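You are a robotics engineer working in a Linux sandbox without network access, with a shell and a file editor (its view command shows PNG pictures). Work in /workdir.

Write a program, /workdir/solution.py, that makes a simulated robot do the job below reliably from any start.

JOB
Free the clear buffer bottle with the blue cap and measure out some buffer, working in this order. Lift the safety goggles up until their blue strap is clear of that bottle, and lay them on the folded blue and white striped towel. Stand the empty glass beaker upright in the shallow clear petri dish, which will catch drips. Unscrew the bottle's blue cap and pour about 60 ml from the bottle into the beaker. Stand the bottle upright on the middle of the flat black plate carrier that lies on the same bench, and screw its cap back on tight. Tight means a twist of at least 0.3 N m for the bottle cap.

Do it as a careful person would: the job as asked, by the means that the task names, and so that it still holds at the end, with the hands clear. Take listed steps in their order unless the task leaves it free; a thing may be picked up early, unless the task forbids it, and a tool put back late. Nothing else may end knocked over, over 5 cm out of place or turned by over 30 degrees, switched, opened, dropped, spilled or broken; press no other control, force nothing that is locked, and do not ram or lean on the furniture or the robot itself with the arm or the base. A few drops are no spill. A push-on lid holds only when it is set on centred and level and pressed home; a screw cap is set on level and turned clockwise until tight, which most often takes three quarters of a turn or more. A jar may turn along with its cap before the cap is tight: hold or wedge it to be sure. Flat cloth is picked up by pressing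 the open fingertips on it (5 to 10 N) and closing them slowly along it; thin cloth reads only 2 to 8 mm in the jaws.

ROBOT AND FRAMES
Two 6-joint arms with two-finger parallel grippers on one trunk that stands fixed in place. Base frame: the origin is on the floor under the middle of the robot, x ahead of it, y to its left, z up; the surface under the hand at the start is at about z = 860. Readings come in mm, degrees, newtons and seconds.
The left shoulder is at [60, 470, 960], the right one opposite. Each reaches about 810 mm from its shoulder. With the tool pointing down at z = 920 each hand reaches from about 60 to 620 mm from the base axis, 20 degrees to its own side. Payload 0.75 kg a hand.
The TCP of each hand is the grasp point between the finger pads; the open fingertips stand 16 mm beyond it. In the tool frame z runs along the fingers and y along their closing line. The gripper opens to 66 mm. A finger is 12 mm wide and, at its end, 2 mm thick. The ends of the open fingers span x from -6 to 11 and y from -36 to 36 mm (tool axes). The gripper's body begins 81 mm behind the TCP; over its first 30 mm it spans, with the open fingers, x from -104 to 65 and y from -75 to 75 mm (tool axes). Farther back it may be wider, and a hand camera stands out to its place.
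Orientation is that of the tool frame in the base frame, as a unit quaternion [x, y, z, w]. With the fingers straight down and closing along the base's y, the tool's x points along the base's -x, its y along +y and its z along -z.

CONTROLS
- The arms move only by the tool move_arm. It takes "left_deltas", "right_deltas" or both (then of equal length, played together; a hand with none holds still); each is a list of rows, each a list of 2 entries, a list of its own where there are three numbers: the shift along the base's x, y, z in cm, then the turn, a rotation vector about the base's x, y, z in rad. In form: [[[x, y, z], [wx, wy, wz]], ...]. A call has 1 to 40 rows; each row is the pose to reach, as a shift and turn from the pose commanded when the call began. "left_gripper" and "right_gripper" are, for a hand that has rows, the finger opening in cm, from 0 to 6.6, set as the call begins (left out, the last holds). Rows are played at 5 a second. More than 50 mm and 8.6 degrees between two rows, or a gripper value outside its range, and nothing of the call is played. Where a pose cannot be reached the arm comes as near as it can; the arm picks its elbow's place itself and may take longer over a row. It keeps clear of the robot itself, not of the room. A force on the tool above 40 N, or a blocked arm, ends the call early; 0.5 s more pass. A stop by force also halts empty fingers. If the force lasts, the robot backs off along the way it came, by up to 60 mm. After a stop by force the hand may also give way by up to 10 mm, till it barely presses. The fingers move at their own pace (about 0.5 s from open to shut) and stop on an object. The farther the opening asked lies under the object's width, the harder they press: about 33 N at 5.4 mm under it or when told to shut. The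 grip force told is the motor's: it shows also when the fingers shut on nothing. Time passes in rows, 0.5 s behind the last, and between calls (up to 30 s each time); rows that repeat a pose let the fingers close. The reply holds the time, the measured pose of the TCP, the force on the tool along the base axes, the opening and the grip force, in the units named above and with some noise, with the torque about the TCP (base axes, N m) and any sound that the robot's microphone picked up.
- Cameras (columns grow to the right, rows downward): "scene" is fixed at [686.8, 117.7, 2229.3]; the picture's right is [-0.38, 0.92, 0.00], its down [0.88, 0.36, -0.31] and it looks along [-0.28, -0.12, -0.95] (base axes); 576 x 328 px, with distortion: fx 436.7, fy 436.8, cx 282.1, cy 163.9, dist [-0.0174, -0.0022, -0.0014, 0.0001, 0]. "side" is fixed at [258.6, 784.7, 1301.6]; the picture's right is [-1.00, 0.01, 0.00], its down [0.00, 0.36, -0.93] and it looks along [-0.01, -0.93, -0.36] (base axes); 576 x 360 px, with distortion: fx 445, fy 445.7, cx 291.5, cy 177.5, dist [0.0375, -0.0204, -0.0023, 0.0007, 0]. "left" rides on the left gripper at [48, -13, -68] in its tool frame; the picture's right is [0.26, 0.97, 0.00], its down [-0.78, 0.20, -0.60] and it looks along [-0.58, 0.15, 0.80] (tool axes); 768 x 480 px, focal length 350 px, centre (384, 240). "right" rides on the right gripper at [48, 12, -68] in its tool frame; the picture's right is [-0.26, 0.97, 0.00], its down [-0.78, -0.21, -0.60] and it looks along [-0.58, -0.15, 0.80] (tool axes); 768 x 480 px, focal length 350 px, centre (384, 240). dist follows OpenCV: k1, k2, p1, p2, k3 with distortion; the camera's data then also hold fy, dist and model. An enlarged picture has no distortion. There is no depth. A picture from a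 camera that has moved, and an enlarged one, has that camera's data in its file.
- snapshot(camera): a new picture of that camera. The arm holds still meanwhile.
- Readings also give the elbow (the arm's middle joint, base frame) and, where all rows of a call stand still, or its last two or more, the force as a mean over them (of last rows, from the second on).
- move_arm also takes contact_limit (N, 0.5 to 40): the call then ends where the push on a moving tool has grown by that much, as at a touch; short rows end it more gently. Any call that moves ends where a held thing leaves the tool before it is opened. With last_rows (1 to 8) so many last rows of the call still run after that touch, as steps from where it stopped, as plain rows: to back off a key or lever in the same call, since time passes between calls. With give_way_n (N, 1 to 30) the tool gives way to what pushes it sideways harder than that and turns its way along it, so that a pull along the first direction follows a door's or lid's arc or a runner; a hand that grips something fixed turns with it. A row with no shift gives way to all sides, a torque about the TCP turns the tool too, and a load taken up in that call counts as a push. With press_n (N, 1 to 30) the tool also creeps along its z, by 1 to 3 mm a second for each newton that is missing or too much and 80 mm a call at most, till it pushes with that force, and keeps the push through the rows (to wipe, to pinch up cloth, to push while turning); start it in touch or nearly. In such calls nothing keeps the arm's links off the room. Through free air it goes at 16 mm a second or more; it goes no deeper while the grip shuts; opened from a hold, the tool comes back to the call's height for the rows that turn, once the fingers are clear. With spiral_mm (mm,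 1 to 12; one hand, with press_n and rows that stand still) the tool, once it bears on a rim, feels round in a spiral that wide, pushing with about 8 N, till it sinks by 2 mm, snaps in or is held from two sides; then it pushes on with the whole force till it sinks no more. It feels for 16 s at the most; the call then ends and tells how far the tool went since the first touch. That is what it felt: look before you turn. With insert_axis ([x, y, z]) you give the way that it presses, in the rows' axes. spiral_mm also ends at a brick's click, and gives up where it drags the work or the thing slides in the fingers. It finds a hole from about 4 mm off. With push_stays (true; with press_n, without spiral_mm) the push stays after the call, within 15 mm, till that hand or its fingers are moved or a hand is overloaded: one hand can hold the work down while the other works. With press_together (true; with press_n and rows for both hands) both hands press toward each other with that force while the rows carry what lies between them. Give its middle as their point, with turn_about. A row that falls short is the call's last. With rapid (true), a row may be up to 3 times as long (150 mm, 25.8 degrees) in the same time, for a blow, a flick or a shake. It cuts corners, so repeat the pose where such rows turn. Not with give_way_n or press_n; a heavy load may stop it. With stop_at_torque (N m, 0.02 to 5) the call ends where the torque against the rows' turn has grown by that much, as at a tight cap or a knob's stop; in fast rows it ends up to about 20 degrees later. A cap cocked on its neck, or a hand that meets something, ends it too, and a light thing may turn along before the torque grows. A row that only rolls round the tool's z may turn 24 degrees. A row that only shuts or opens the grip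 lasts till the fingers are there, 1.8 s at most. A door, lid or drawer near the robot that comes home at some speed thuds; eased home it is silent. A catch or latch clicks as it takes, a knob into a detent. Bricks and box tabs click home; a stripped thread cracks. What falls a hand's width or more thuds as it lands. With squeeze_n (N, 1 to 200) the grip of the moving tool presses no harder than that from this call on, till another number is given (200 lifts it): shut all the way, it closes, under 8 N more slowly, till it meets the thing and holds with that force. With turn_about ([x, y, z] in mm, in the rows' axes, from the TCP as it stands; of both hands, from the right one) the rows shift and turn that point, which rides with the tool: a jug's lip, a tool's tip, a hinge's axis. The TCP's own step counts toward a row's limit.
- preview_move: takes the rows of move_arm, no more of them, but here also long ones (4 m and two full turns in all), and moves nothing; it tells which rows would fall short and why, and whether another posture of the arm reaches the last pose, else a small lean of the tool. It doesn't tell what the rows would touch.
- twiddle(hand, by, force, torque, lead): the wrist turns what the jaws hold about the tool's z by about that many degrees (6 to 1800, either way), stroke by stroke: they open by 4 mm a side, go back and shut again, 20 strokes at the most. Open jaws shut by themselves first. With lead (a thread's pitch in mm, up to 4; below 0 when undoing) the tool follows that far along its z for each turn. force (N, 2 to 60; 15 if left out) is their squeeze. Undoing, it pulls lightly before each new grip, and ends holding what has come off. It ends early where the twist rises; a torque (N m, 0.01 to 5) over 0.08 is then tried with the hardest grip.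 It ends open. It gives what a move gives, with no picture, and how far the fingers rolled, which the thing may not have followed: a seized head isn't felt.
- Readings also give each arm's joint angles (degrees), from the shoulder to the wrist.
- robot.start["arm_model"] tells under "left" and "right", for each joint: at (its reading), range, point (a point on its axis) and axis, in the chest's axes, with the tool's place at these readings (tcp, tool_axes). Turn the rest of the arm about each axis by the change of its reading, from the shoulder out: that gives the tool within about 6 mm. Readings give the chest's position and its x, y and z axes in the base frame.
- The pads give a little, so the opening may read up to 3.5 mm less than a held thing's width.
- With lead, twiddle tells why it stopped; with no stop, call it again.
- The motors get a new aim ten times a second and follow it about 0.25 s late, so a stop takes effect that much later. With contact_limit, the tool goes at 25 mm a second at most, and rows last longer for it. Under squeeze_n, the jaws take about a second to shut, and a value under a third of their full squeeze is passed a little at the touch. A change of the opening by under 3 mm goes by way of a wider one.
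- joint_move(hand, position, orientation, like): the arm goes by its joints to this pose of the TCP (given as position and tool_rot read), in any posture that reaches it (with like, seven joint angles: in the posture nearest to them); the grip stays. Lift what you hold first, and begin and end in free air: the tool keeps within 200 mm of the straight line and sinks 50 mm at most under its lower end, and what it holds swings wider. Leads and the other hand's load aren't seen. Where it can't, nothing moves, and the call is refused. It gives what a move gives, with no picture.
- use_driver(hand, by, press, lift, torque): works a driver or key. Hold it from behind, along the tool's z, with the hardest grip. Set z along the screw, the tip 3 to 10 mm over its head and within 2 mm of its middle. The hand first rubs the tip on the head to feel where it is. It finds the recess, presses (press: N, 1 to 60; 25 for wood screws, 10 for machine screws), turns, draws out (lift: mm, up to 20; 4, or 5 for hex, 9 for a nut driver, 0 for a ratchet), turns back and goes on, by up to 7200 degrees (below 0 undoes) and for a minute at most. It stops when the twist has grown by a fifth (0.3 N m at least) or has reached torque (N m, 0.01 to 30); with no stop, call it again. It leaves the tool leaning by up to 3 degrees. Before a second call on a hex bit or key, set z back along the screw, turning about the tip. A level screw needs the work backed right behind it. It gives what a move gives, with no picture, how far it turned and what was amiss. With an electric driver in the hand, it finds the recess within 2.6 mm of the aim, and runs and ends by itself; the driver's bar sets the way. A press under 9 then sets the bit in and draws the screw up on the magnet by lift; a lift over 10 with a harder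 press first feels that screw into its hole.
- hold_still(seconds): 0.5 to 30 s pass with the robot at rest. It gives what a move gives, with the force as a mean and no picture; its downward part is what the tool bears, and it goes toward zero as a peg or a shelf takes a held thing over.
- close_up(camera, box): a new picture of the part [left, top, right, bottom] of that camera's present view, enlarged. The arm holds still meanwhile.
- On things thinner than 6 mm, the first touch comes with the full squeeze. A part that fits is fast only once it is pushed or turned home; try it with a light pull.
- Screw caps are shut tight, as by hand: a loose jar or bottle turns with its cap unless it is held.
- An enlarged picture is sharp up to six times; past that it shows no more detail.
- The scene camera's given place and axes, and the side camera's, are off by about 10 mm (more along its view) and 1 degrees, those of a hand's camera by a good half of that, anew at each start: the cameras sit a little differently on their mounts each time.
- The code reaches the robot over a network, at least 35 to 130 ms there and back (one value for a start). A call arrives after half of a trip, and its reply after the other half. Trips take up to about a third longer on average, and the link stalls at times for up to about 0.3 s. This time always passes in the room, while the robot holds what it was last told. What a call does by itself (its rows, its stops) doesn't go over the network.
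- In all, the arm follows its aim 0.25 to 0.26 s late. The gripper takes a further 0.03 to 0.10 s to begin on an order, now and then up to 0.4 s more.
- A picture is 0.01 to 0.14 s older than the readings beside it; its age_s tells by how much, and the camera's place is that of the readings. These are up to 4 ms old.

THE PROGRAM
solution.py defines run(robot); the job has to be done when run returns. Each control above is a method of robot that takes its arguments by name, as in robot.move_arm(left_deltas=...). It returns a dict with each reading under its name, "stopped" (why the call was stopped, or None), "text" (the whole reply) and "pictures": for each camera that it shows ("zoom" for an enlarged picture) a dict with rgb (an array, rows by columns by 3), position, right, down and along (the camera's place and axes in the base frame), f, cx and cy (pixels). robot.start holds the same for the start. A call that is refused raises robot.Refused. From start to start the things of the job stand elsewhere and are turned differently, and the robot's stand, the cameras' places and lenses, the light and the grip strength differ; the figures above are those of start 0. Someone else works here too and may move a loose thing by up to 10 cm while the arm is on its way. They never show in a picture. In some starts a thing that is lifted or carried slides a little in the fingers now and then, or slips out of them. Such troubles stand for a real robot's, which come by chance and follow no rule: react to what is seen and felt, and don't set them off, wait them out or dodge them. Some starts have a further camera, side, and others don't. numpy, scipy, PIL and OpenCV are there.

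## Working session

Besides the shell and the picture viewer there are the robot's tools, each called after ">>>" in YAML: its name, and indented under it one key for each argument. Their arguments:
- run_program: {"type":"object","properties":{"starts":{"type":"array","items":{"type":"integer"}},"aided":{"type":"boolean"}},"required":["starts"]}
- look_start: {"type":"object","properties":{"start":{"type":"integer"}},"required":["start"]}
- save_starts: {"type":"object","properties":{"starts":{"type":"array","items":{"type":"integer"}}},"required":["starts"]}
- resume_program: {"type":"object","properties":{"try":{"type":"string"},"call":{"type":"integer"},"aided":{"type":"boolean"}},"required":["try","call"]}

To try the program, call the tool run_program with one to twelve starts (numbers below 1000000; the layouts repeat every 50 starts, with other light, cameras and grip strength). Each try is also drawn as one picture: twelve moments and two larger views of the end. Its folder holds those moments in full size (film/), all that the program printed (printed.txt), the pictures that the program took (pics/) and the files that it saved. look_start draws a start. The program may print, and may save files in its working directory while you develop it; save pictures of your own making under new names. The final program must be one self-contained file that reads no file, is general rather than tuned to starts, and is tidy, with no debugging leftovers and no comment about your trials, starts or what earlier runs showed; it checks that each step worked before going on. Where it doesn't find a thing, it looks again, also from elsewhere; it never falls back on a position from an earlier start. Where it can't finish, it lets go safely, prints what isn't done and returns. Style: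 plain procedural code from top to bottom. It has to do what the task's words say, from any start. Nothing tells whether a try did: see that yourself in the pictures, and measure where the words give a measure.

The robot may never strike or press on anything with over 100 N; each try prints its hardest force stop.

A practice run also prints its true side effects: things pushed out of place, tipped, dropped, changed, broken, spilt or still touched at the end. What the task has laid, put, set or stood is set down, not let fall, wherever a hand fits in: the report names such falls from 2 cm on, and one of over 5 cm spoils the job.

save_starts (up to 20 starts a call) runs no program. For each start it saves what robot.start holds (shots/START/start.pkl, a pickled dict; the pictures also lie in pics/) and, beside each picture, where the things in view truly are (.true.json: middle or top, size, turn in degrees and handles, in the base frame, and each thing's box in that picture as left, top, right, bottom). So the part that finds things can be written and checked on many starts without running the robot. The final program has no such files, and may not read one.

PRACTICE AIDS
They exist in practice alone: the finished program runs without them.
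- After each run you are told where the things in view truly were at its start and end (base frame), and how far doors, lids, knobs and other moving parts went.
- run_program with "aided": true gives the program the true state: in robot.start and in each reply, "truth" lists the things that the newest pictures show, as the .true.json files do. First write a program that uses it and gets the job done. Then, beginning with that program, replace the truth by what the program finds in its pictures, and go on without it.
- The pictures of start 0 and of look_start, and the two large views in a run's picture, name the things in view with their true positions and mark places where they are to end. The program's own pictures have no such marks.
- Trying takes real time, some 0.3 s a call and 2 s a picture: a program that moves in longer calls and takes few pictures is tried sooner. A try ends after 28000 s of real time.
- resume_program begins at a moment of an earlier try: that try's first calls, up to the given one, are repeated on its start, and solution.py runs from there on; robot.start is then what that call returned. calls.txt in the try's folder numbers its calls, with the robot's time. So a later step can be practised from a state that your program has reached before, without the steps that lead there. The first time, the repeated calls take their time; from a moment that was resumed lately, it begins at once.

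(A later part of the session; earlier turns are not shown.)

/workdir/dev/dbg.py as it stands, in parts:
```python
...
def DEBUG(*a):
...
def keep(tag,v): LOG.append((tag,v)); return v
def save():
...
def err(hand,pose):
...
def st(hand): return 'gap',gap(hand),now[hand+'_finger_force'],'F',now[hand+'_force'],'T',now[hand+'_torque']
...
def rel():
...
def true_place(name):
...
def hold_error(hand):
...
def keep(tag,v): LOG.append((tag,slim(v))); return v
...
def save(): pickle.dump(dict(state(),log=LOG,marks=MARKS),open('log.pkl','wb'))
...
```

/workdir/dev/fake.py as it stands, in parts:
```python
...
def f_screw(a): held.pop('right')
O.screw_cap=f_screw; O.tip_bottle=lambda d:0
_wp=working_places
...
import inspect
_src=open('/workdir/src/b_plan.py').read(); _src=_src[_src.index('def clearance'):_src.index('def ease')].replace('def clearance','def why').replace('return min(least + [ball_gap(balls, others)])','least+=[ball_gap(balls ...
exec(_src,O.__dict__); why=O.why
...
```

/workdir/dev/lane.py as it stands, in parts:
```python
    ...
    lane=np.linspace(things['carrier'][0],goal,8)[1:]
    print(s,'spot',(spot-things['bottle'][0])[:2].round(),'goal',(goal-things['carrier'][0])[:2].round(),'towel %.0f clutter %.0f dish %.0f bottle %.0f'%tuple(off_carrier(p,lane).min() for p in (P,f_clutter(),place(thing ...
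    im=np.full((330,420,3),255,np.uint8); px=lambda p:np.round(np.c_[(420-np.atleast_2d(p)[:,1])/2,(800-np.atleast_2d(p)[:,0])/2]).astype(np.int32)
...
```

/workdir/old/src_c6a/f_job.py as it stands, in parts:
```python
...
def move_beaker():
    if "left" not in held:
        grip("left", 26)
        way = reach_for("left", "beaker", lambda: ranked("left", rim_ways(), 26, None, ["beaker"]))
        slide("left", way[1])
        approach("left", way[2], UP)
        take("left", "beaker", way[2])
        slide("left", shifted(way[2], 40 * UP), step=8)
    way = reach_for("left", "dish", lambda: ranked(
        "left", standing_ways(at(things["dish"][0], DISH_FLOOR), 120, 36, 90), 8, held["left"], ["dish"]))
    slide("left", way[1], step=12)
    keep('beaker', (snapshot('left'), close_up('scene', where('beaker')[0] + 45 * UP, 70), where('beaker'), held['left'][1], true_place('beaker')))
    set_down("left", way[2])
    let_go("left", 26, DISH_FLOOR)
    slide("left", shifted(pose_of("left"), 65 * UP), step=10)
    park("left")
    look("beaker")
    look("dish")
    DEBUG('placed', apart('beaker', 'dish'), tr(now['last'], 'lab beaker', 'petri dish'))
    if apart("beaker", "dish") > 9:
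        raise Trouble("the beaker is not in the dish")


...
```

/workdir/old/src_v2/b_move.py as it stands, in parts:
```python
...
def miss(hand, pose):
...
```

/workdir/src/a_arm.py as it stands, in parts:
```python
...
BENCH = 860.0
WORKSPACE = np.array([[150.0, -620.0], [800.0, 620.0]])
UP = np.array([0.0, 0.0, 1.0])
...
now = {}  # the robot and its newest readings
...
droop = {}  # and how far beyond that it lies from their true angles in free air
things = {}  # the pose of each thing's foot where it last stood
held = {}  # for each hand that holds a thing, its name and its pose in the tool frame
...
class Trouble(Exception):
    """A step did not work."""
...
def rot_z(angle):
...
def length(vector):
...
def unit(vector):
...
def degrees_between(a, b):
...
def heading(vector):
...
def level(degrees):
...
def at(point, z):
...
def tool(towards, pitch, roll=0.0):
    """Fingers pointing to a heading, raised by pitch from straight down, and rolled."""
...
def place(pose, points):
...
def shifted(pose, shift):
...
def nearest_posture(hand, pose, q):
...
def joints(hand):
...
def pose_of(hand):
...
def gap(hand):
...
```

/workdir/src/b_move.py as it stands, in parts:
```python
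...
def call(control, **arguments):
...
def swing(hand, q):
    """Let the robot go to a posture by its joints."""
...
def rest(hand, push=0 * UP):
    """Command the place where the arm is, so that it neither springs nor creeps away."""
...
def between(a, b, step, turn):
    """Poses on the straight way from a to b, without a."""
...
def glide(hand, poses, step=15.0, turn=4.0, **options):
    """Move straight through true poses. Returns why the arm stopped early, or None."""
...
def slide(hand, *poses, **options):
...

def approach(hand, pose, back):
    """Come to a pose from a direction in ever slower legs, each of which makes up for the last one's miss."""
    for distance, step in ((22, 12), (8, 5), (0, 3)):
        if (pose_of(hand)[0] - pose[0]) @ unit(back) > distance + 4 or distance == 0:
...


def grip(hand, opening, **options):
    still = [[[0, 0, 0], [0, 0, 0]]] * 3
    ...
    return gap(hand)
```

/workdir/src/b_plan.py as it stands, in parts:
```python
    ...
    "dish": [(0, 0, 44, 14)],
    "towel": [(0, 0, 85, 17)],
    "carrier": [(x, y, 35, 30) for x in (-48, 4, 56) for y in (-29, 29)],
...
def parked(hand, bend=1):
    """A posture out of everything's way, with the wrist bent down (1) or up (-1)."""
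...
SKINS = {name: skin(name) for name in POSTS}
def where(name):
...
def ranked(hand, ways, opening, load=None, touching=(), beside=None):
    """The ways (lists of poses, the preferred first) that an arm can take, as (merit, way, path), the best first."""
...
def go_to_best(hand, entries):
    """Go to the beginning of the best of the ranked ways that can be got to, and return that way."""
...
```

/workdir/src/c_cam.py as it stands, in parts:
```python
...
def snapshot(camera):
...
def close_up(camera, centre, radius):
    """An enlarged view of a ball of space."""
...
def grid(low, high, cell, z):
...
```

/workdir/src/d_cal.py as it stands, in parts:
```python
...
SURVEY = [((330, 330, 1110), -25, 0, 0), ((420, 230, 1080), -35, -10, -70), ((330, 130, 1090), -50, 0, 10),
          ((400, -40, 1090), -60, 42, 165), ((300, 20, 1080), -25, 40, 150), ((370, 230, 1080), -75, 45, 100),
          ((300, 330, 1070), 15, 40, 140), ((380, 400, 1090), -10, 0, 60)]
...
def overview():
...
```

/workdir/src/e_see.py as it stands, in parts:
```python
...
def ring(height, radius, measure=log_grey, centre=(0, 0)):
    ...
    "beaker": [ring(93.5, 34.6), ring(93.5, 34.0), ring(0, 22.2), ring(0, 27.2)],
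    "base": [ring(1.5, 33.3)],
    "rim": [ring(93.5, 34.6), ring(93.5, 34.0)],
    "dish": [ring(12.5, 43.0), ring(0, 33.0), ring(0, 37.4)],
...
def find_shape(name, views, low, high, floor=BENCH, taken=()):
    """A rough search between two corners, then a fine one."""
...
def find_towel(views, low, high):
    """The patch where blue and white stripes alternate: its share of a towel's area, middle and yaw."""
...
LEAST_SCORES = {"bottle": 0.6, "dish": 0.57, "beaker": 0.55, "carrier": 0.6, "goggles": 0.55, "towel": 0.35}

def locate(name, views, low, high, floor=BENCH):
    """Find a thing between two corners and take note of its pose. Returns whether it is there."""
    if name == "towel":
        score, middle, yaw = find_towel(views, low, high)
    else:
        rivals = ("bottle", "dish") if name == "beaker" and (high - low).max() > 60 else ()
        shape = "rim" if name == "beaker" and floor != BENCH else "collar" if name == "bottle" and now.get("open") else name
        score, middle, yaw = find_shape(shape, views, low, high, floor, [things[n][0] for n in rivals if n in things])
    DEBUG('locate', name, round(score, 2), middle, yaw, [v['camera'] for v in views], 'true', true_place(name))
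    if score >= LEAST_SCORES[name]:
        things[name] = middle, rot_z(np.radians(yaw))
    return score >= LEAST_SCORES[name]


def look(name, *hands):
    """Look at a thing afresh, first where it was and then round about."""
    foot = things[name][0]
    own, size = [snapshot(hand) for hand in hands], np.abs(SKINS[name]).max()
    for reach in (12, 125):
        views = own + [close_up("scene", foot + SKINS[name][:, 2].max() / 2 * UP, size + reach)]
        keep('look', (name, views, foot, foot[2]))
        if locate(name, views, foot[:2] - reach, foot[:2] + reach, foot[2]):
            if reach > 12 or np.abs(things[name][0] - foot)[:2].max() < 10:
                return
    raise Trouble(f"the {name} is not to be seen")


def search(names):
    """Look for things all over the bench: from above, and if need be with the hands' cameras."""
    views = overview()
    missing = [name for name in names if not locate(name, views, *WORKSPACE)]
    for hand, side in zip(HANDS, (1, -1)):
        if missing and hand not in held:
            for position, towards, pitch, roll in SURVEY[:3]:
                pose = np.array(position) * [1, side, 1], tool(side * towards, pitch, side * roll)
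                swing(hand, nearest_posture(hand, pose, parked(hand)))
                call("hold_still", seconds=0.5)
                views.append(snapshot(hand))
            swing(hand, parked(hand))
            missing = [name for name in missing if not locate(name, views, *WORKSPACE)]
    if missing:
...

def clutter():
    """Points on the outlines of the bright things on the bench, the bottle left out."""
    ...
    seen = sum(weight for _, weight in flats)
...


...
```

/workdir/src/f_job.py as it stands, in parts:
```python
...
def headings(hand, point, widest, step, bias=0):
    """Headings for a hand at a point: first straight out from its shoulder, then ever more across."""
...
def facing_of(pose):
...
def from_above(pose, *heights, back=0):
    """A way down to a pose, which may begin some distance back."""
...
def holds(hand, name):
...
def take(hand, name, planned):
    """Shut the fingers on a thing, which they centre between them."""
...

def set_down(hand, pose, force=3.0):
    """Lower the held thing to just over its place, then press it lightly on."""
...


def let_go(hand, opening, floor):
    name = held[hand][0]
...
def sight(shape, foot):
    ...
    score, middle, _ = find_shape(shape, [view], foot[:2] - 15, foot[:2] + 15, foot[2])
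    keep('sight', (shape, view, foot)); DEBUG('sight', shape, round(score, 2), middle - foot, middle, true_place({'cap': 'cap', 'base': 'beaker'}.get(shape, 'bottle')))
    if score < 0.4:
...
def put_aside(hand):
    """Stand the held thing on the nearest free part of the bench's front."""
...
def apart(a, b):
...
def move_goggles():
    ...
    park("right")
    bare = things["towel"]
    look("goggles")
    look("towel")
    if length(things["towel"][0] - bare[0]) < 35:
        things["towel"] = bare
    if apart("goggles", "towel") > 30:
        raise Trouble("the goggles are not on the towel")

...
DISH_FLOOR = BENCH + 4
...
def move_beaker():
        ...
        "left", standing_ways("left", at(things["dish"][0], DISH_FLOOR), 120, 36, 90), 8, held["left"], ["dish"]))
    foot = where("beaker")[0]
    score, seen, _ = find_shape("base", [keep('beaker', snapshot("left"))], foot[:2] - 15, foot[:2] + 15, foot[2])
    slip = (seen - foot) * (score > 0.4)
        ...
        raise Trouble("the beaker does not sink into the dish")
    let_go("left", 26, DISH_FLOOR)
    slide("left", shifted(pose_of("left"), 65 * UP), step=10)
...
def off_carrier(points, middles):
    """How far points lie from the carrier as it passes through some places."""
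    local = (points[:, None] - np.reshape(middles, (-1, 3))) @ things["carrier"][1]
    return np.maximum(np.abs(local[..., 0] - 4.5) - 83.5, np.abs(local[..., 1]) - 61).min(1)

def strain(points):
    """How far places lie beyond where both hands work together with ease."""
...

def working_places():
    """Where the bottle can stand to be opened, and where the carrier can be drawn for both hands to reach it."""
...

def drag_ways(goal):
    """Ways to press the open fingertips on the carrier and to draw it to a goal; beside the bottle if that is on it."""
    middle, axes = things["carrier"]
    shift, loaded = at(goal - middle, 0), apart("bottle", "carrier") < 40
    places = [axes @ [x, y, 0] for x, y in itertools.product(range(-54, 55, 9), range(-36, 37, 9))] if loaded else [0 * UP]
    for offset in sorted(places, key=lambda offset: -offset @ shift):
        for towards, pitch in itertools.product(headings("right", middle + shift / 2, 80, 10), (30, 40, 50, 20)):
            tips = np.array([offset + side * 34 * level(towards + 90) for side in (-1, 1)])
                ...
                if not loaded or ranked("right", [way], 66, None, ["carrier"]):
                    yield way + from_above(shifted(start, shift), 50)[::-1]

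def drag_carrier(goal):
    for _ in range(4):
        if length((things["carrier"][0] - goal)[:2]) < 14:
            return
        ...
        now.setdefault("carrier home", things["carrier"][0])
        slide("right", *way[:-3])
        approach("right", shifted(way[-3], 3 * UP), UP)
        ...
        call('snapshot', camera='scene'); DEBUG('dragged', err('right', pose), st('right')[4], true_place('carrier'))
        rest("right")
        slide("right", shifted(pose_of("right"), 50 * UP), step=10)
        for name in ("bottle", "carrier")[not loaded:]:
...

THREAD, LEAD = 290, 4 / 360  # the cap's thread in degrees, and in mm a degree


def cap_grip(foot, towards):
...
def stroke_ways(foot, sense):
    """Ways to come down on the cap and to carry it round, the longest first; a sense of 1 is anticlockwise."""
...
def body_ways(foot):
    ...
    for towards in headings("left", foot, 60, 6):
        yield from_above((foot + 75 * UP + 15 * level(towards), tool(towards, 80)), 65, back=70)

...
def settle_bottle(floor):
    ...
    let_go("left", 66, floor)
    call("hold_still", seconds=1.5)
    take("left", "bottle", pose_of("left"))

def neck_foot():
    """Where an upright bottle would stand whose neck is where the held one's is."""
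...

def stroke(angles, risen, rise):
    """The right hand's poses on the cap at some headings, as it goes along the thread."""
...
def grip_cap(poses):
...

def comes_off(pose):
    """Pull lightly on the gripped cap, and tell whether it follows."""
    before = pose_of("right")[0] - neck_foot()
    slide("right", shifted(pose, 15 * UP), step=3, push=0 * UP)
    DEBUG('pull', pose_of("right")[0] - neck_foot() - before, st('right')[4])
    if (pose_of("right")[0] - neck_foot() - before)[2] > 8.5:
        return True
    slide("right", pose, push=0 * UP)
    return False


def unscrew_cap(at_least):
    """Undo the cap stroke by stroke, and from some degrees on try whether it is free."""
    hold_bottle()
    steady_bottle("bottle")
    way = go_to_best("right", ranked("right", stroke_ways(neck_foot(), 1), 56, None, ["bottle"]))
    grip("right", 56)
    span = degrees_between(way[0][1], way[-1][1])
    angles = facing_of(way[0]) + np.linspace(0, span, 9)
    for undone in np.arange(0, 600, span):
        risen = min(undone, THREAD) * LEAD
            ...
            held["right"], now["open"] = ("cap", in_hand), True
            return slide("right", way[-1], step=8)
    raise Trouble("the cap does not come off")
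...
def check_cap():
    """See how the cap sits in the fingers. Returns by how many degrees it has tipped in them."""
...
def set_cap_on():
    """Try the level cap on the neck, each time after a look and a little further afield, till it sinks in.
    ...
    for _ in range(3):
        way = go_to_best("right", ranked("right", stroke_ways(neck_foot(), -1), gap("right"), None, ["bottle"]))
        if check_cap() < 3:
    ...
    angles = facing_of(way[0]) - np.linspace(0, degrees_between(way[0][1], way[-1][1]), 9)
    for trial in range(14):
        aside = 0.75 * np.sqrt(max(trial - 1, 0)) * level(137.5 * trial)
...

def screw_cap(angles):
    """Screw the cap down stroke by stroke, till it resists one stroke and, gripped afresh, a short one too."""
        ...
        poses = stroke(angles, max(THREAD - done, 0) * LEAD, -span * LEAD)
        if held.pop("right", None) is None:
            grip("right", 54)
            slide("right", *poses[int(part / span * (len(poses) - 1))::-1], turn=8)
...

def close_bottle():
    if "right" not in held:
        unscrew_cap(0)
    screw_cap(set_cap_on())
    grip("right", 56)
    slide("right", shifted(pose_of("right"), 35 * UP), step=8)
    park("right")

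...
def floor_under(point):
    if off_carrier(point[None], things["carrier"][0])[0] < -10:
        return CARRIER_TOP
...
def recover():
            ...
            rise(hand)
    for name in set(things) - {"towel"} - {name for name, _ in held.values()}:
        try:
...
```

View /tmp/m.png

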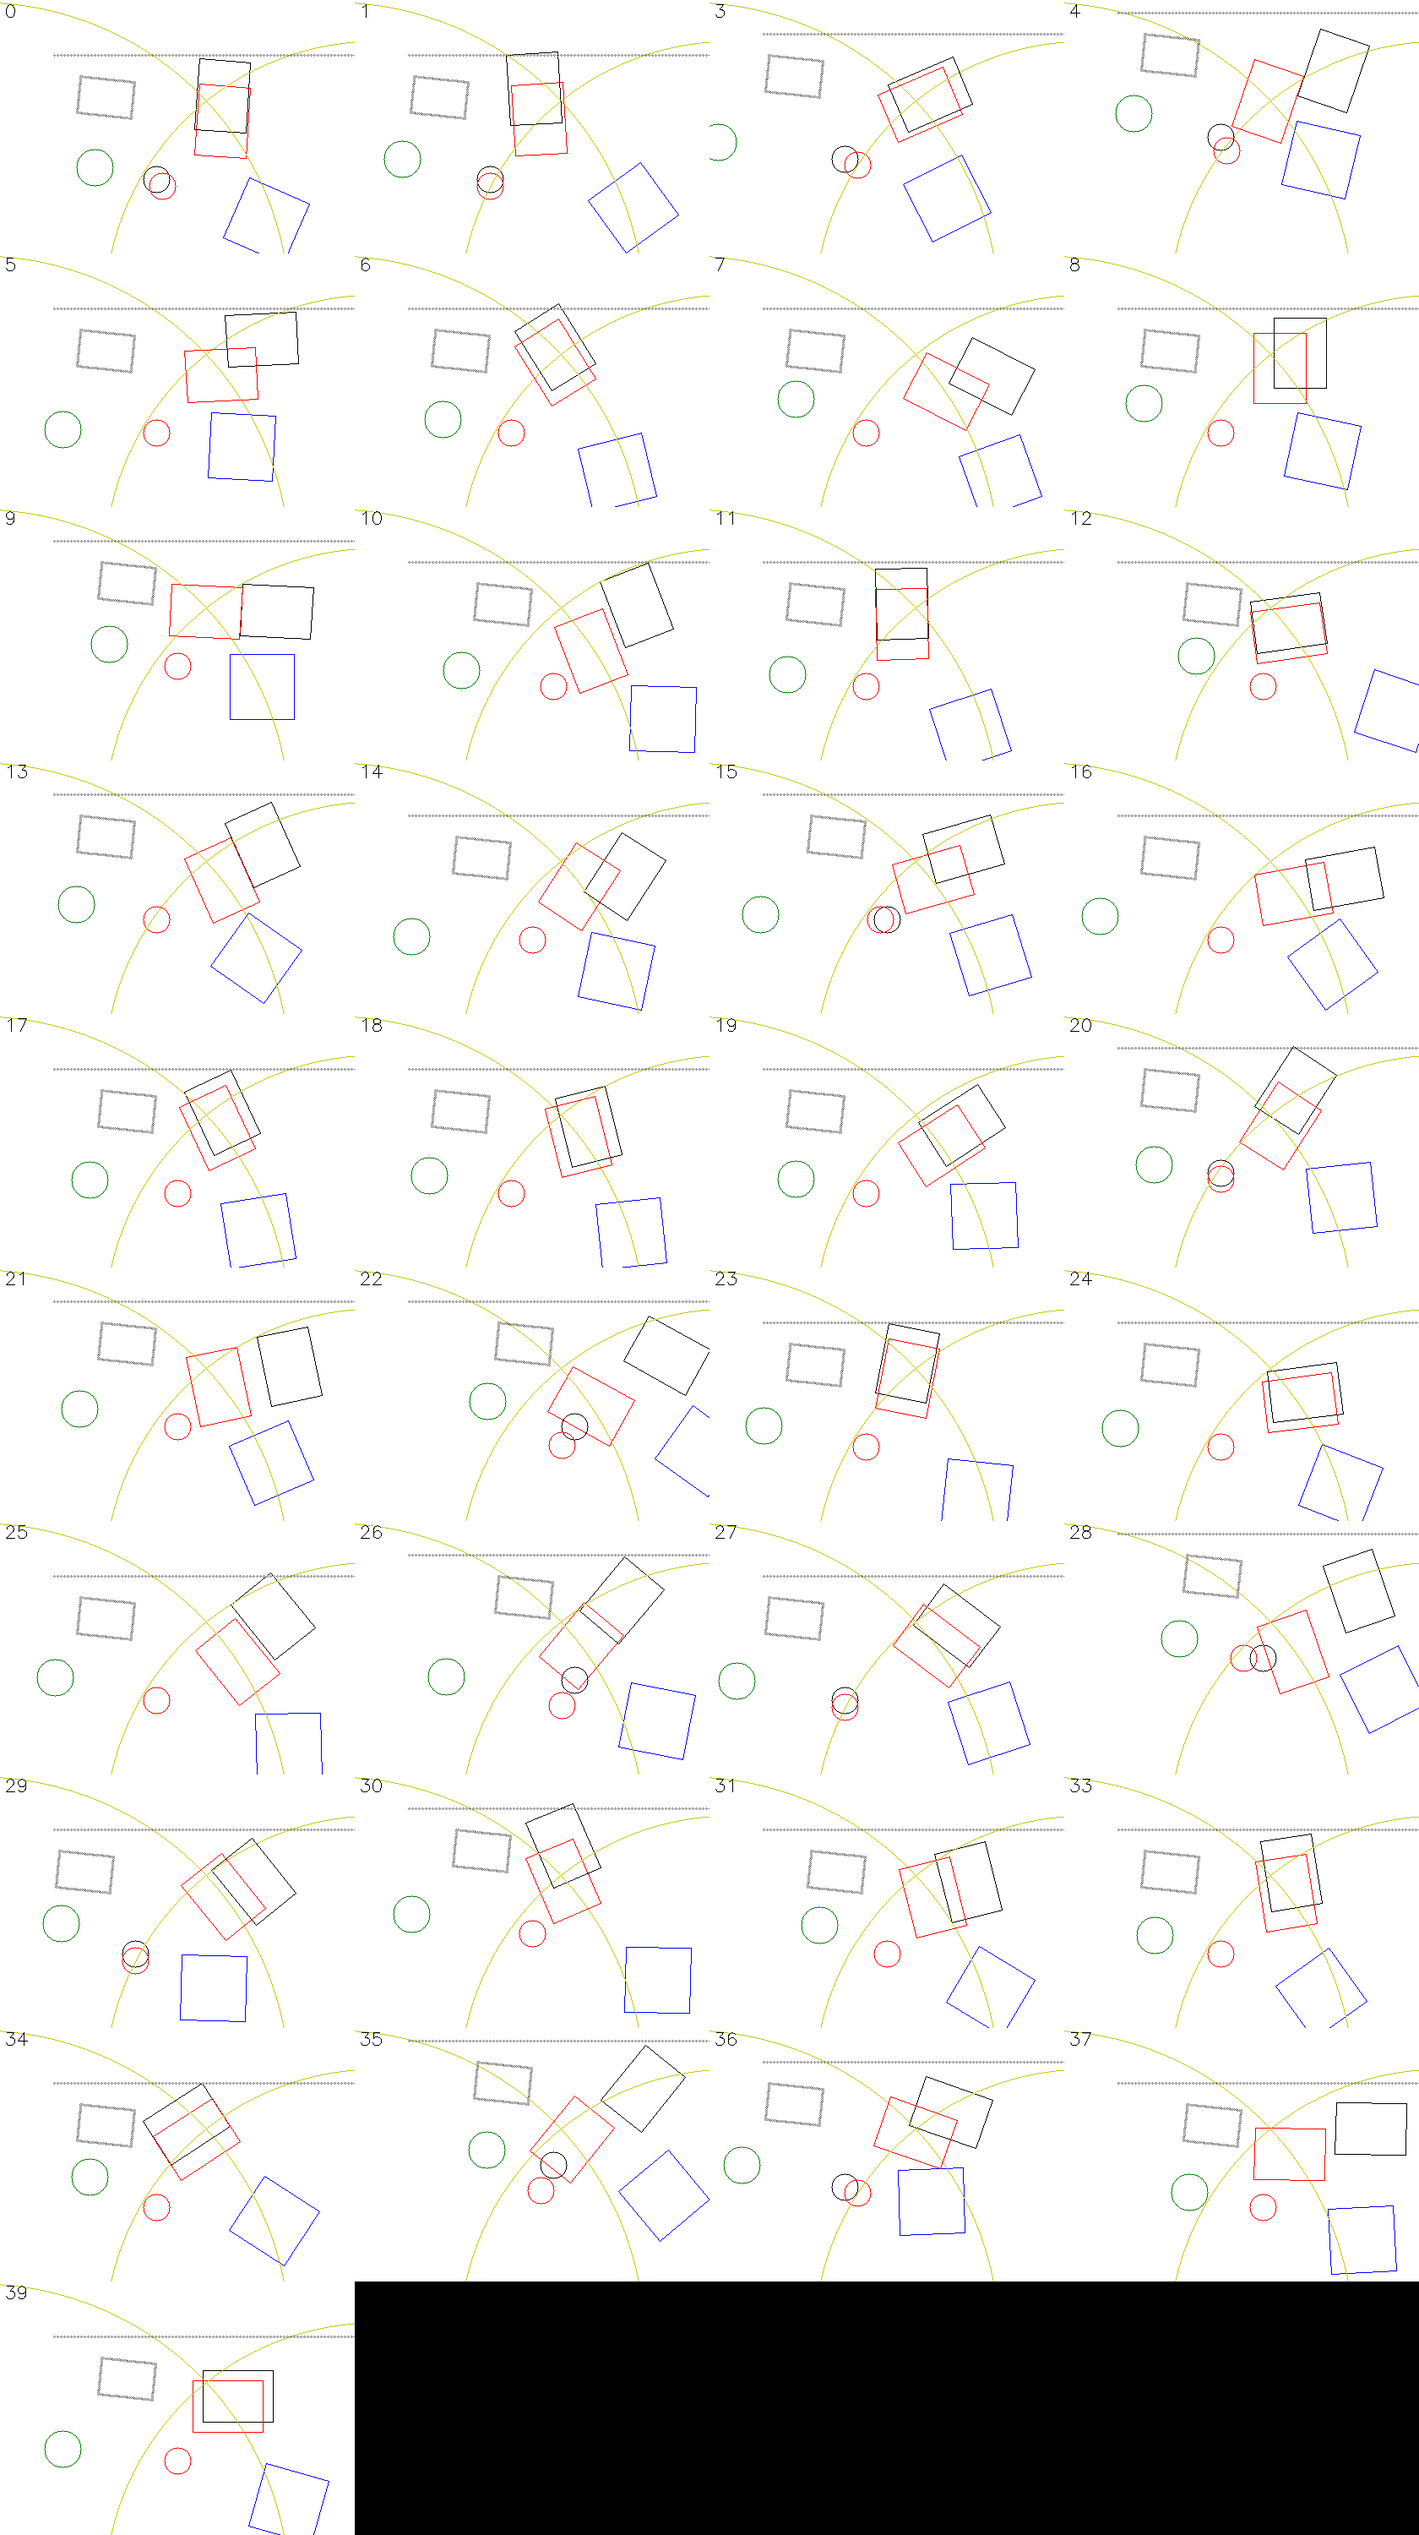

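```bash
cd /workdir && echo 101; sed -n '/MARK move_beaker/,/MARK make_room/p' runs/040_start101/debug.txt | grep -a -E "places|carrier|pressed|dragged|retry|MISS" | cut -c1-170; echo 53;  sed -n '/MARK stand_bottle/,/MARK close_bottle/p' runs/040_start53/debug.txt | grep -a -v -E "locate" | cut -c1-190 | head -30; echo 72; sed -n '/MARK move_beaker/,/MARK start_pour/p' runs/040_start72/debug.txt | grep -a -v -E "stroke|cpu" | cut -c1-170
```

```text
101
[180] locate carrier 0.84 [581.33  -4.23 860.  ] 3.0 ['scene', 'scene', 'scene'] true ([586.0, -4.0, 884.0], -87.0, None)
[180] places [  0. -15.   0.] [-48. -36.   0.] 56.390985293345686
[238] locate carrier 0.92 [581.18  -3.99 860.  ] 3.0 ['scene'] true ([586.0, -4.0, 884.0], -87.0, None)
[249] pressed [ 1.  -0.9  0.6  0.2 -0.3 -0.1] [17.7, 9.8, 23.1] ([586.0, -4.0, 884.0], -87.0, None)
[253] dragged [-0.2 -3.6 -3.6 -1.3 -1.   1.1] [14.9, 8.4, 11.6] ([585.0, -5.0, 884.0], -87.0, None)
[263] locate carrier 0.15 [548.31 -29.34 860.  ] 87.0 ['scene'] true ([585.0, -5.0, 884.0], -87.0, None)
[263] locate carrier 0.84 [580.63  -4.65 860.  ] 3.0 ['scene'] true ([585.0, -5.0, 884.0], -87.0, None)
[275] locate carrier 0.92 [580.45  -4.45 860.  ] 3.0 ['scene'] true ([585.0, -5.0, 884.0], -87.0, None)
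[286] pressed [ 0.4 -0.   0.9 -0.  -0.2 -0. ] [8.3, 6.6, 16.8] ([585.0, -5.0, 884.0], -87.0, None)
[290] dragged [-1.3 -0.6  0.1 -0.9 -1.5  1.6] [12.9, 8.2, 12.2] ([584.0, -6.0, 884.0], -88.0, None)
[300] locate carrier 0.14 [547.22 -30.17 860.  ] 87.0 ['scene'] true ([584.0, -6.0, 884.0], -88.0, None)
[300] locate carrier 0.85 [579.54  -5.72 860.  ] 2.0 ['scene'] true ([584.0, -6.0, 884.0], -88.0, None)
[310] locate carrier 0.92 [579.44  -5.42 860.  ] 2.0 ['scene'] true ([584.0, -6.0, 884.0], -88.0, None)
[321] pressed [-0.2  0.2  1.  -0.2 -0.2  0.3] [13.0, 7.6, 12.3] ([584.0, -6.0, 884.0], -88.0, None)
[325] dragged [-0.7  0.7  0.4 -0.9 -1.1  1.6] [13.6, 8.1, 12.9] ([584.0, -6.0, 884.0], -88.0, None)
[335] locate carrier 0.14 [546.64 -30.63 860.  ] 87.0 ['scene'] true ([584.0, -6.0, 884.0], -88.0, None)
[335] locate carrier 0.85 [579.1   -6.37 860.  ] 2.0 ['scene'] true ([584.0, -6.0, 884.0], -88.0, None)
[346] locate carrier 0.92 [578.94  -6.   860.  ] 2.0 ['scene'] true ([584.0, -6.0, 884.0], -88.0, None)
[356] pressed [ 0.  -0.4  0.9  0.1 -0.3 -0. ] [16.4, 9.6, 17.6] ([584.0, -6.0, 884.0], -88.0, None)
[360] dragged [-0.5 -0.6  0.  -1.  -1.6  1.7] [13.1, 8.0, 12.9] ([583.0, -7.0, 884.0], -88.0, None)
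[370] locate carrier 0.14 [544.99 -32.47 860.  ] 87.0 ['scene'] true ([583.0, -7.0, 884.0], -88.0, None)
[370] locate carrier 0.85 [578.47  -7.13 860.  ] 2.0 ['scene'] true ([583.0, -7.0, 884.0], -88.0, None)
[370] retry make_room the carrier does not follow the fingers
[378] locate carrier 0.92 [578.23  -6.82 860.  ] 2.0 ['scene'] true ([583.0, -7.0, 884.0], -88.0, None)
[405] locate carrier 0.85 [578.39  -7.11 860.  ] 2.0 ['scene', 'scene', 'scene'] true ([583.0, -7.0, 884.0], -88.0, None)
[405] places [0. 0. 0.] [-36. -36.   0.] 56.882848220202405
[442] locate carrier 0.93 [578.28  -6.79 860.  ] 2.0 ['scene'] true ([583.0, -7.0, 884.0], -88.0, None)
[453] pressed [ 0.5 -0.6  1.  -0.2 -0.2  0.1] [15.0, 10.9, 12.1] ([583.0, -7.0, 884.0], -88.0, None)
[457] dragged [ 1.  -2.4  1.1 -0.2 -0.1 -0.1] [17.3, 12.8, 12.1] ([578.0, -12.0, 884.0], -88.0, None)
[467] locate carrier 0.22 [553.29 -39.64 860.  ] 91.0 ['scene'] true ([578.0, -12.0, 884.0], -87.0, None)
[467] locate carrier 0.84 [573.23 -11.98 860.  ] 3.0 ['scene'] true ([578.0, -12.0, 884.0], -87.0, None)
[479] locate carrier 0.92 [573.28 -11.73 860.  ] 3.0 ['scene'] true ([578.0, -12.0, 884.0], -87.0, None)
[489] pressed [ 0.  -0.2  0.7 -0.  -0.2  0.1] [10.6, 8.7, 17.3] ([578.0, -11.0, 884.0], -87.0, None)
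[492] dragged [ 0.9 -0.4  0.7 -0.3  0.1  0.1] [16.6, 15.3, 13.0] ([549.0, -42.0, 884.0], -88.0, None)
[503] locate carrier 0.92 [544.12 -41.74 860.  ] 3.0 ['scene'] true ([549.0, -42.0, 884.0], -88.0, None)
53
[475] MARK stand_bottle call 262
[475] cap in hand 0.88 [0.4 1.2 0.4] 12 true-model [-2.6 -0.7 -0.6] tilt true 68 model 67.3
[487] cap in hand 0.78 [-2.6 -0.4  0.5] 4 true-model [-3.3 -2.1 -1.5] tilt true 2 model 3.5
[489] cap in hand 0.88 [ 2.1  0.4 -0.4] 5 true-model [-2.9 -0.6 -0.1] tilt true 5 model 5.0
[492] cap in hand 0.89 [0. 0. 0.] 0 true-model [-3.1 -0.5 -0.3] tilt true 1 model 0.4
[495] sight cap 0.9 [ 0.38 -1.18  0.  ] [ 555.9   -77.82 1038.92] ([553.0, -78.0, 1047.0], 165.0, 0)
[497] over neck [0. 0. 0.] [ -1.29   1.19 148.56] cap-b [-1.  2. 82.] 276 tilt 0 1 b [552.0, -76.0, 958.0] -111
[498]   on neck [  0.13   0.84 148.32] cap-b [ 0.  1. 82.] 276 tilt 0 1 b [552.0, -76.0, 958.0] -111 [-9.6, -0.6, 7.3]
[501] sight cap 0.89 [-0.12  0.38  0.  ] [ 555.79  -76.15 1037.26] ([553.0, -76.0, 1045.0], 165.0, 0)
[502] over neck [-0.  0.  0.] [ -0.12  -0.6  147.97] cap-b [ 0. -1. 81.] 276 tilt 0 1 b [552.0, -76.0, 958.0] -111
[504]   on neck [ -0.46  -0.44 141.88] cap-b [-1. -1. 75.] 276 tilt 0 1 b [552.0, -76.0, 958.0] -111 [-2.4, -2.2, 3.8]
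[505]   in neck [ -0.02  -0.24 139.03] cap-b [-1.  0. 73.] 276 tilt 0 0 b [552.0, -77.0, 958.0] -111 [7.2, 3.5, 9.9]
[510] screw 36 [0.29, 0.03, 0.33] cap-b [-1.  0. 72.] 240 tilt 0 0 b [552.0, -77.0, 958.0] -111
[512] retry close_bottle the right arm cannot follow a straight way
[526] retry the carrier is not to be seen
[530] sight bottle 0.97 [ 0.47 -0.7   0.  ] [555.51 -76.87 884.  ] ([552.0, -76.0, 958.0], -111.0, 0)
[546] stroke 36 [-1.   0.4  1.7  0.3 -0.1 -0.5] [-23.3, -7.5, 0.0] cap-b [ 0.  0. 73.] 268 tilt 0 0 b [552.0, -77.0, 958.0] -110
[548] pull [ 0.29  0.16 -0.14] [-26.9, -7.9, -5.6]
[558] stroke 72 [-0.9 -0.3  5.   0.1 -0.5  0.2] [-22.3, -8.3, -0.3] cap-b [ 0.  0. 73.] 306 tilt 0 1 b [552.0, -78.0, 958.0] -111
[560] pull [ 0.1  -0.37  7.64] [-20.7, -7.7, -6.3]
[570] stroke 108 [-0.4  1.   5.8  0.2 -0.8  0.1] [-22.4, -9.5, -5.5] cap-b [ 1.  0. 76.] 342 tilt 0 1 b [552.0, -77.0, 958.0] -111
[572] pull [ 0.16 -0.77  5.67] [-13.1, -4.7, -6.9]
[582] stroke 144 [-0.1 -0.3  7.9  0.8 -1.  -0.2] [-20.9, -7.8, -4.9] cap-b [ 1.  0. 81.] 17 tilt 0 1 b [552.0, -77.0, 958.0] -110
[584] pull [-0.18  0.28  9.6 ] [-20.6, -9.6, -6.3]
[585] cap in hand 0.81 [-2.2  0.8 -0.8] 0 true-model [-3.1 -1.   0.2] tilt true 1 model 0.9
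[588] cap in hand 0.79 [-0.1  0.   0. ] 0 true-model [-3.5 -1.3 -0.4] tilt true 1 model 0.4
[591] sight cap 0.9 [ 0.12 -0.96  0.  ] [ 553.25  -76.93 1037.27] ([550.0, -77.0, 1045.0], -93.0, 0)
[592] over neck [0. 0. 0.] [  0.47  -0.59 152.35] cap-b [ 1. -2. 86.] 17 tilt 0 0 b [552.0, -77.0, 958.0] -110
[594]   on neck [ -1.44   0.41 140.95] cap-b [-1. -1. 74.] 17 tilt 0 1 b [552.0, -77.0, 958.0] -111 [-3.1, -1.6, 2.3]
[595]   in neck [ -1.04   1.09 139.26] cap-b [ 0.  0. 73.] 17 tilt 0 0 b [551.0, -78.0, 958.0] -110 [-7.5, -1.8, 5.5]
72
[186] MARK move_beaker call 104
[186] locate bottle 0.83 [ 428.87 -106.09  860.  ] 0.0 ['scene', 'scene', 'scene'] true ([425.0, -100.0, 934.0], -90.0, 0)
[186] locate carrier 0.89 [ 596.79 -321.27  860.  ] 240.0 ['scene', 'scene', 'scene'] true ([595.0, -315.0, 884.0], 151.0, None)
[186] places [-45.  15.   0.] [-96. 204.   0.] 48.0
[212] locate bottle 0.9 [ 429.28 -106.03  860.  ] 0.0 ['scene'] true ([425.0, -100.0, 934.0], -90.0, 0)
[220] take bottle 58.6 [ 0.7  1.3 -1.9  0.5  0.3 -0.1] true-model [-2.3  7.6  0. ] tilt true 0 model 0.0
[223] SLID bottle [22.  0.  2.] tilt off -1 z 934.0 gap 58.4
[230] over [ 1.2 -2.4 23.1 -2.3 -0.9 -0.1] true-model [ -5.    7.5 -22.5] tilt true 0 model 2.5
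[234] down [ 1.6 -2.  23.4 -2.4 -1.   0.1] true-model [ -5.4   7.  -22.8] tilt true 0 model 2.6
[240] take bottle 58.7 [-0.1 -0.  -0.2 -0.1 -0.  -0.1] true-model [-6.6 10.2 -0. ] tilt true 0 model 0.0
[248] locate carrier 0.9 [ 597.02 -321.64  860.  ] 240.0 ['scene'] true ([595.0, -315.0, 884.0], 151.0, None)
[259] pressed [-0.3  0.7  1.   0.1  0.2 -0.3] [-8.4, 1.1, 18.9] ([595.0, -315.0, 884.0], 151.0, None)
[272] dragged [ 1.2 -0.2  1.1 -0.1  0.1 -0.6] [-9.8, -14.3, 18.8] ([500.0, -113.0, 884.0], 150.0, None)
[282] locate carrier 0.92 [ 503.89 -118.49  860.  ] 239.0 ['scene'] true ([500.0, -113.0, 884.0], 150.0, None)
[282] MARK make_room call 151
[284] sight bottle 0.96 [-1.74  5.34  0.  ] [385.28 -91.61 860.  ] ([381.0, -86.0, 934.0], -80.0, 0)
[349] pull [-1.64  1.42 11.24] [0.0, 0.5, -8.4]
[350] cap true-model [-5.4  3.9  0.7] tilt true 0 model 0.2
[361] MARK open_bottle call 188
[361] slope 0.17
[361] locate beaker 0.87 [493.16 103.1  864.  ] 0.0 ['scene'] true ([486.0, 106.0, 911.0], 85.0, 0)
[363] MISS left (30.335950042440473, 3.3818488118116896) [-59.84  34.34  88.57   0.58 -23.92  -0.12]
[373] SLID bottle [-1.  1. -4.] tilt off 1 z 1086.0 gap 58.3
[375] pour (-40.266124610882, -1) true-model [-8.5  7.3  0.4] tilt true 1 model 0.3
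[396] watch [-104.73 -101.48   52.92] 85.57055887001718
[396] MARK start_pour call 200
```

```bash
cd /workdir && cp -r src old/src_c7a && python3 - <<'E'
from dev.ed import Ed
e=Ed('src/e_see.py')
e.rep('''    "base": [ring(1.5, 33.3)],\n''','')
e.between('def locate(','def clutter','''def locate(name, views, low, high, floor=BENCH):
    """The best pose for a thing between two corners, and how well it fits; a fit of 1 or more is a sure one."""
    if name == "towel":
        score, middle, yaw = find_towel(views, low, high)
        if name in things and length(middle - things[name][0]) < 12 + 80 * (1 - score):
            middle, yaw = things[name][0], heading(things[name][1][:, 0])
    else:
        on_bench = floor == BENCH
        rivals = ("bottle", "dish") if name == "beaker" and on_bench and (high - low).max() > 60 else ()
        shape = "rim" if name == "beaker" and not on_bench else "collar" if name == "bottle" and now.get("open") else name
        score, middle, yaw = find_shape(shape, views, low, high, floor, [things[n][0] for n in rivals if n in things])
    DEBUG('locate', name, round(score, 2), middle, yaw, [v['camera'] for v in views], 'true', true_place(name))
    return (middle, rot_z(np.radians(yaw))), score / LEAST_SCORES[name]


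def look(name, *hands):
    """Look at a thing afresh, where it was and then round about. If it is nowhere else, a part of it will do."""
    foot = things[name][0]
    own, size = [snapshot(hand) for hand in hands], np.abs(SKINS[name]).max()

    def within(reach):
        views = own + [close_up("scene", foot + SKINS[name][:, 2].max() / 2 * UP, size + reach)]
        keep('look', (name, views, foot, foot[2]))
        return locate(name, views, foot[:2] - reach, foot[:2] + reach, foot[2])

    pose, fit = within(12)
    fit *= np.abs(pose[0] - foot).max() < 10
    if fit < 1:
        elsewhere, other_fit = within(125)
        if other_fit >= 1:
            pose = elsewhere
        elif fit < 0.7:
            raise Trouble(f"the {name} is not to be seen")
    things[name] = pose


def search(names):
    """Look for things all over the bench: from above, and if need be with the hands' cameras."""
    views, missing = overview(), list(names)
    for hand, side in ((None, 0), ("left", 1), ("right", -1)):
        if hand and missing and hand not in held:
            for position, towards, pitch, roll in SURVEY[:3]:
                pose = np.array(position) * [1, side, 1], tool(side * towards, pitch, side * roll)
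                swing(hand, nearest_posture(hand, pose, parked(hand)))
                call("hold_still", seconds=0.5)
                views.append(snapshot(hand))
            swing(hand, parked(hand))
        for name in list(missing):
            pose, fit = locate(name, views, *WORKSPACE)
            if fit >= 1:
                things[name] = pose
                missing.remove(name)
    if missing:
        raise Trouble("not found: " + ", ".join(missing))


''').save()

e=Ed('src/b_plan.py')
e.rep('''"towel": [(0, 0, 85, 17)],''','''"towel": [(0, 0, 80, 17)] + [(x, y, 18, 17) for x in (-63, 63) for y in (-63, 63)],''').save()

e=Ed('src/b_move.py')
e.between('def approach(','def grip(','''def approach(hand, pose):
    """Come down to a pose in ever slower legs, each making up for the last one's miss. Returns whether it got there."""
    for height, step in ((22, 12), (8, 5), (0, 3)):
        if (pose_of(hand)[0] - pose[0])[2] > height + 4 or height == 0:
            in_free_air = droop[hand]
            slide(hand, shifted(pose, height * UP), step=step)
            if (pose_of(hand)[0] - pose[0])[2] > height + 9:
                droop[hand] = in_free_air
                rest(hand)
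                return False
    return True


''').save()

e=Ed('src/f_job.py')
import re
e.s=re.sub(r'(approach\(.*), UP\)\n',r'\1)\n',e.s)
e.between('def set_down(','def let_go','''def set_down(hand, pose):
    """Lower the held thing to just over its place, or till it touches, then press it lightly on."""
    if not approach(hand, shifted(pose, 3 * UP)):
        pose = at(pose[0], pose_of(hand)[0][2]), pose[1]
    DEBUG('over', err(hand, pose), hold_error(hand))
    slide(hand, pose, step=1.5, push=-3 * UP)
    DEBUG('down', err(hand, pose), hold_error(hand))


''')
e.rep("{'cap': 'cap', 'base': 'beaker'}","{'cap': 'cap'}")
e.rep('''    bare = things["towel"]
    look("goggles")
    look("towel")
    if length(things["towel"][0] - bare[0]) < 35:
        things["towel"] = bare
    if apart("goggles", "towel") > 30:
''','''    look("goggles")
    look("towel")
    if apart("goggles", "towel") > 30:
        foot, axes = things["goggles"]
        things["goggles"] = at(foot, floor_under(foot)), axes
''')
e.between('''    foot = where("beaker")[0]
    score, seen''','''    let_go("left", 26, DISH_FLOOR)''','''    slide("left", way[1], step=12)
    set_down("left", way[2])
    if (pose_of("left")[0] - way[2][0])[2] > 2.2:
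        slide("left", way[1], step=8)
        put_aside("left")
        raise Trouble("the beaker does not sink into the dish")
''')
e.between('def working_places(','def drag_ways','''def lane_to(goal):
    """The carrier's way to a goal, bowed as far as that keeps it off other things, and how crowded it is there."""
    start, options = things["carrier"][0], []
    for bow in (0, -0.08, 0.08, -0.16, 0.16):
        lane = np.linspace(start, goal, 7) + np.outer(np.sin(np.linspace(0, np.pi, 7)), bow * np.cross(UP, goal - start))
        nearest = np.sort(off_carrier(now["clutter"], lane[1:]), 0)[:3].mean(0)
        options.append((lane[1:], length(np.maximum(22 - nearest, 0)) + 10 * abs(bow)))
    return min(options, key=lambda option: option[1])


def working_places():
    """Where the bottle can stand to be opened, and where the carrier can be drawn for both hands to reach it."""
    bottle, carrier = things["bottle"][0], things["carrier"][0]
    points = clutter()
    now["clutter"] = np.vstack([points[off_carrier(points, carrier)[:, 0] > 12]] +
                               [place(things[name], SKINS[name]) for name in ("towel", "goggles", "dish")])
    spots = grid(bottle[:2] - 90, bottle[:2] + 91, 15, BENCH).reshape(-1, 3)
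    spot_costs = (np.linalg.norm(spots - bottle, axis=1) + 4 * strain(spots)
                  + 20 * np.maximum(55 - cdist(spots, now["clutter"]).min(1), 0))
    goals = grid(carrier[:2] - [240, 120], carrier[:2] + [24, 240], 12, BENCH).reshape(-1, 3)
    options = []
    for goal in goals[strain(goals) == 0] if strain(carrier) > 10 else [carrier]:
        lane, crowding = lane_to(goal)
        costs = spot_costs + 20 * np.maximum(53 - off_carrier(spots, lane).min(1), 0)
        options.append((costs.min() + length(goal - carrier) + 8 * crowding, spots[costs.argmin()], goal))
    return min(options, key=lambda option: option[0])[1:]


''')
e.rep('''    """How far points lie from the carrier as it passes through some places."""''','''    """How far each of some points lies from the carrier at each of some places."""''')
e.rep("np.abs(local[..., 1]) - 61).min(1)","np.abs(local[..., 1]) - 61)")
e.rep('''things["carrier"][0])[0] < -10''','''things["carrier"][0])[0, 0] < -10''')
e.rep('''    shift, loaded = at(goal - middle, 0), apart("bottle", "carrier") < 40
''','''    shifts, loaded = lane_to(goal)[0] - middle, apart("bottle", "carrier") < 40
''')
e.rep("key=lambda offset: -offset @ shift)","key=lambda offset: -offset @ shifts[-1])")
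e.rep("middle + shift / 2, 80, 10)","middle + shifts[2], 80, 10)")
e.rep('''yield way + from_above(shifted(start, shift), 50)[::-1]''','''yield way + [shifted(start, shift) for shift in [*shifts, shifts[-1] + 50 * UP]]''')
e.rep('''    for _ in range(4):
        if length((things["carrier"][0] - goal)[:2]) < 14:''','''    for force in (19, 22, 25, 25, 25):
        if length((things["carrier"][0] - goal)[:2]) < 14:''')
e.between('''        slide("right", *way[:-3])''','''        rest("right")
        slide("right", shifted(pose_of("right"), 50''','''        slide("right", *way[:2])
        approach("right", shifted(way[2], 3 * UP))
        for part in (0.3, 0.65, 1):
            slide("right", way[2], push=-part * force * UP)
        DEBUG('pressed', err('right', way[2]), st('right')[4], true_place('carrier'), facing_of(way[2]), np.degrees(np.arccos(-way[2][1][2, 2])), np.degrees(joints('right')))
        for before, pose in zip(way[2:], way[3:-1]):
            slide("right", pose, step=5, push=4 * unit(pose[0] - before[0]) - force * UP)
            DEBUG('  leg', err('right', pose), st('right')[4], true_place('carrier'))
''')
e.rep('''    call("hold_still", seconds=1.5)
    take("left", "bottle", pose_of("left"))''','''    position, axes = pose_of("left")
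    if abs(position[2] - floor - BODY_GRIP) > 6:
        approach("left", (at(position, floor + BODY_GRIP), axes))
    call("hold_still", seconds=1.5)
    take("left", "bottle", pose_of("left"))''')
e.rep("foot + 75 * UP + 15 * level(towards)","foot + BODY_GRIP * UP + 15 * level(towards)")
e.rep('''in mm a degree
''','''in mm a degree
BODY_GRIP = 75  # how high the left hand holds the bottle
''')
e.rep('''def stroke(angles, risen, rise):''','''def over_neck(sense, opening):
    """Take the right hand to the best beginning of a stroke, over the bottle's neck. Returns the stroke's headings."""
    way = go_to_best("right", ranked("right", stroke_ways(neck_foot(), sense), opening, None, ["bottle"]))
    return facing_of(way[0]) + sense * np.linspace(0, degrees_between(way[0][1], way[-1][1]), 9)


def stroke(angles, risen, rise):''')
e.between('def comes_off(','def unscrew_cap','''def comes_off(pose):
    """Pull lightly on the gripped cap, then a little further, and tell whether it follows."""
    start, neck = pose_of("right"), neck_foot()
    for height, least in ((14, 6.5), (26, 17.5)):
        slide("right", shifted(start, height * UP), step=3, push=0 * UP)
        DEBUG('pull', pose_of("right")[0] - start[0] - (neck_foot() - neck), st('right')[4], rel())
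        if (pose_of("right")[0] - start[0] - (neck_foot() - neck))[2] < least or not holds("right", "cap"):
            grip("right", 54)
            slide("right", pose, push=0 * UP)
            return False
    return True


''')
e.between('''    way = go_to_best("right", ranked("right", stroke_ways(neck_foot(), 1)''','''    for undone in np.arange''','''    angles = over_neck(1, 56)
    grip("right", 56)
    span = angles[-1] - angles[0]
''')
e.rep('''return slide("right", way[-1], step=8)''','''return slide("right", shifted(poses[-1], 30 * UP), step=8)''')
e.between('''        way = go_to_best("right", ranked("right", stroke_ways(neck_foot(), -1)''','''    for trial in range(14)''','''        angles = over_neck(-1, gap("right"))
        if check_cap() < 3:
            break
''')
e.between('def screw_cap(','def close_bottle','''def turn_cap(poses):
    """Turn the gripped cap clockwise through poses. Returns how far it went, and whether it resisted."""
    stopped = glide("right", poses[1:], turn=3, push=-3 * UP, stop_at_torque=TIGHT)
    if stopped and "torque" not in stopped:
        raise Trouble(f"the right arm was {stopped}")
    call('snapshot', camera='scene'); DEBUG('screw', st('right')[6], rel())
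    return degrees_between(pose_of("right")[1], poses[0][1]), bool(stopped) or now["right_torque"][2] > TIGHT


def leave_cap():
    held.pop("right", None)
    grip("right", 56)
    slide("right", shifted(pose_of("right"), 35 * UP), step=8)


def screw_cap(done):
    """Screw the cap down stroke by stroke, till it resists one stroke and, gripped afresh, a short one too."""
    angles, resisted = over_neck(-1, 56), False
    span = angles[0] - angles[-1]
    while done < 2 * THREAD:
        poses = stroke(angles, max(THREAD - done, 0) * LEAD, -span * LEAD)
        grip_cap(poses)
        part, resists = turn_cap(poses[:4] if resisted else poses)
        if resisted and resists:
            DEBUG('screw tight', round(done), st('right')[6], rel())
            if done < 0.6 * THREAD:
                raise Trouble("the cap sticks on the neck")
            return
        done, resisted = done + part, resists
        grip("right", 54)
        slide("right", *poses[int(min(part / span, 1) * (len(poses) - 1))::-1], turn=8)
    raise Trouble("the cap does not get tight")


''')
e.rep('''    screw_cap(set_cap_on())
    grip("right", 56)
    slide("right", shifted(pose_of("right"), 35 * UP), step=8)
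''','''    angles = set_cap_on()
    poses = stroke(angles, THREAD * LEAD, (angles[-1] - angles[0]) * LEAD)
    del held["right"]
    now["open"] = False
    done, _ = turn_cap(poses)
    leave_cap()
    screw_cap(done)
    leave_cap()
''').rep('''    held.pop("right", None)
    grip("right", 56)''','''    grip("right", 56)''')
e.rep('''BODY_GRIP = 75''','''TIGHT = 0.45  # N m
BODY_GRIP = 75''')
e.rep('''set(things) - {"towel"} - {''','''set(things) - {''')
e.save()
E
grep -n "approach(" src/*.py; sed -i 's/O.screw_cap=f_screw;/O.turn_cap=lambda p:(O.slide("right",*p[1:]) or 60,False); O.screw_cap=lambda d:O.over_neck(-1,56);/' dev/fake.py; sed -i 's/off_carrier(p,lane).min()/off_carrier(p,lane).min()/; s/lane=np.linspace(things\[.carrier.\]\[0\],goal,8)\[1:\]/lane=lane_to(goal)[0]/' dev/lane.py; time timeout 550 python3 -m dev.lane "[4,13,14,16,28,36,9,21]"
```

```text
src/b_move.py:113:def approach(hand, pose):
src/f_job.py:61:    if not approach(hand, shifted(pose, 3 * UP)):
src/f_job.py:152:        approach("right", way[2])
src/f_job.py:194:        approach("left", way[2])
src/f_job.py:296:        approach("right", shifted(way[2], 3 * UP))
src/f_job.py:357:        approach("left", way[2])
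src/f_job.py:384:        approach("left", (at(position, floor + BODY_GRIP), axes))
src/f_job.py:414:    approach("right", poses[0])
src/f_job.py:596:        approach("right", shifted(cap_grip(neck_foot(), angles[0]), 18 * UP + aside))Traceback (most recent call last):
  File "<frozen runpy>", line 203, in _run_module_as_main
  File "<frozen runpy>", line 88, in _run_code
  File "/workdir/dev/lane.py", line 8, in <module>
    O.move_goggles(); O.move_beaker()
    ~~~~~~~~~~~~~~^^
  File "/workdir/src/f_job.py", line 152, in move_goggles
    approach("right", way[2])
    ~~~~~~~~^^^^^^^^^^^^^^^^^
  File "/workdir/src/b_move.py", line 117, in approach
    in_free_air = droop[hand]
                  ~~~~~^^^^^^
KeyError: 'right'

real	0m1.137s
user	0m0.718s
sys	0m0.514s
```

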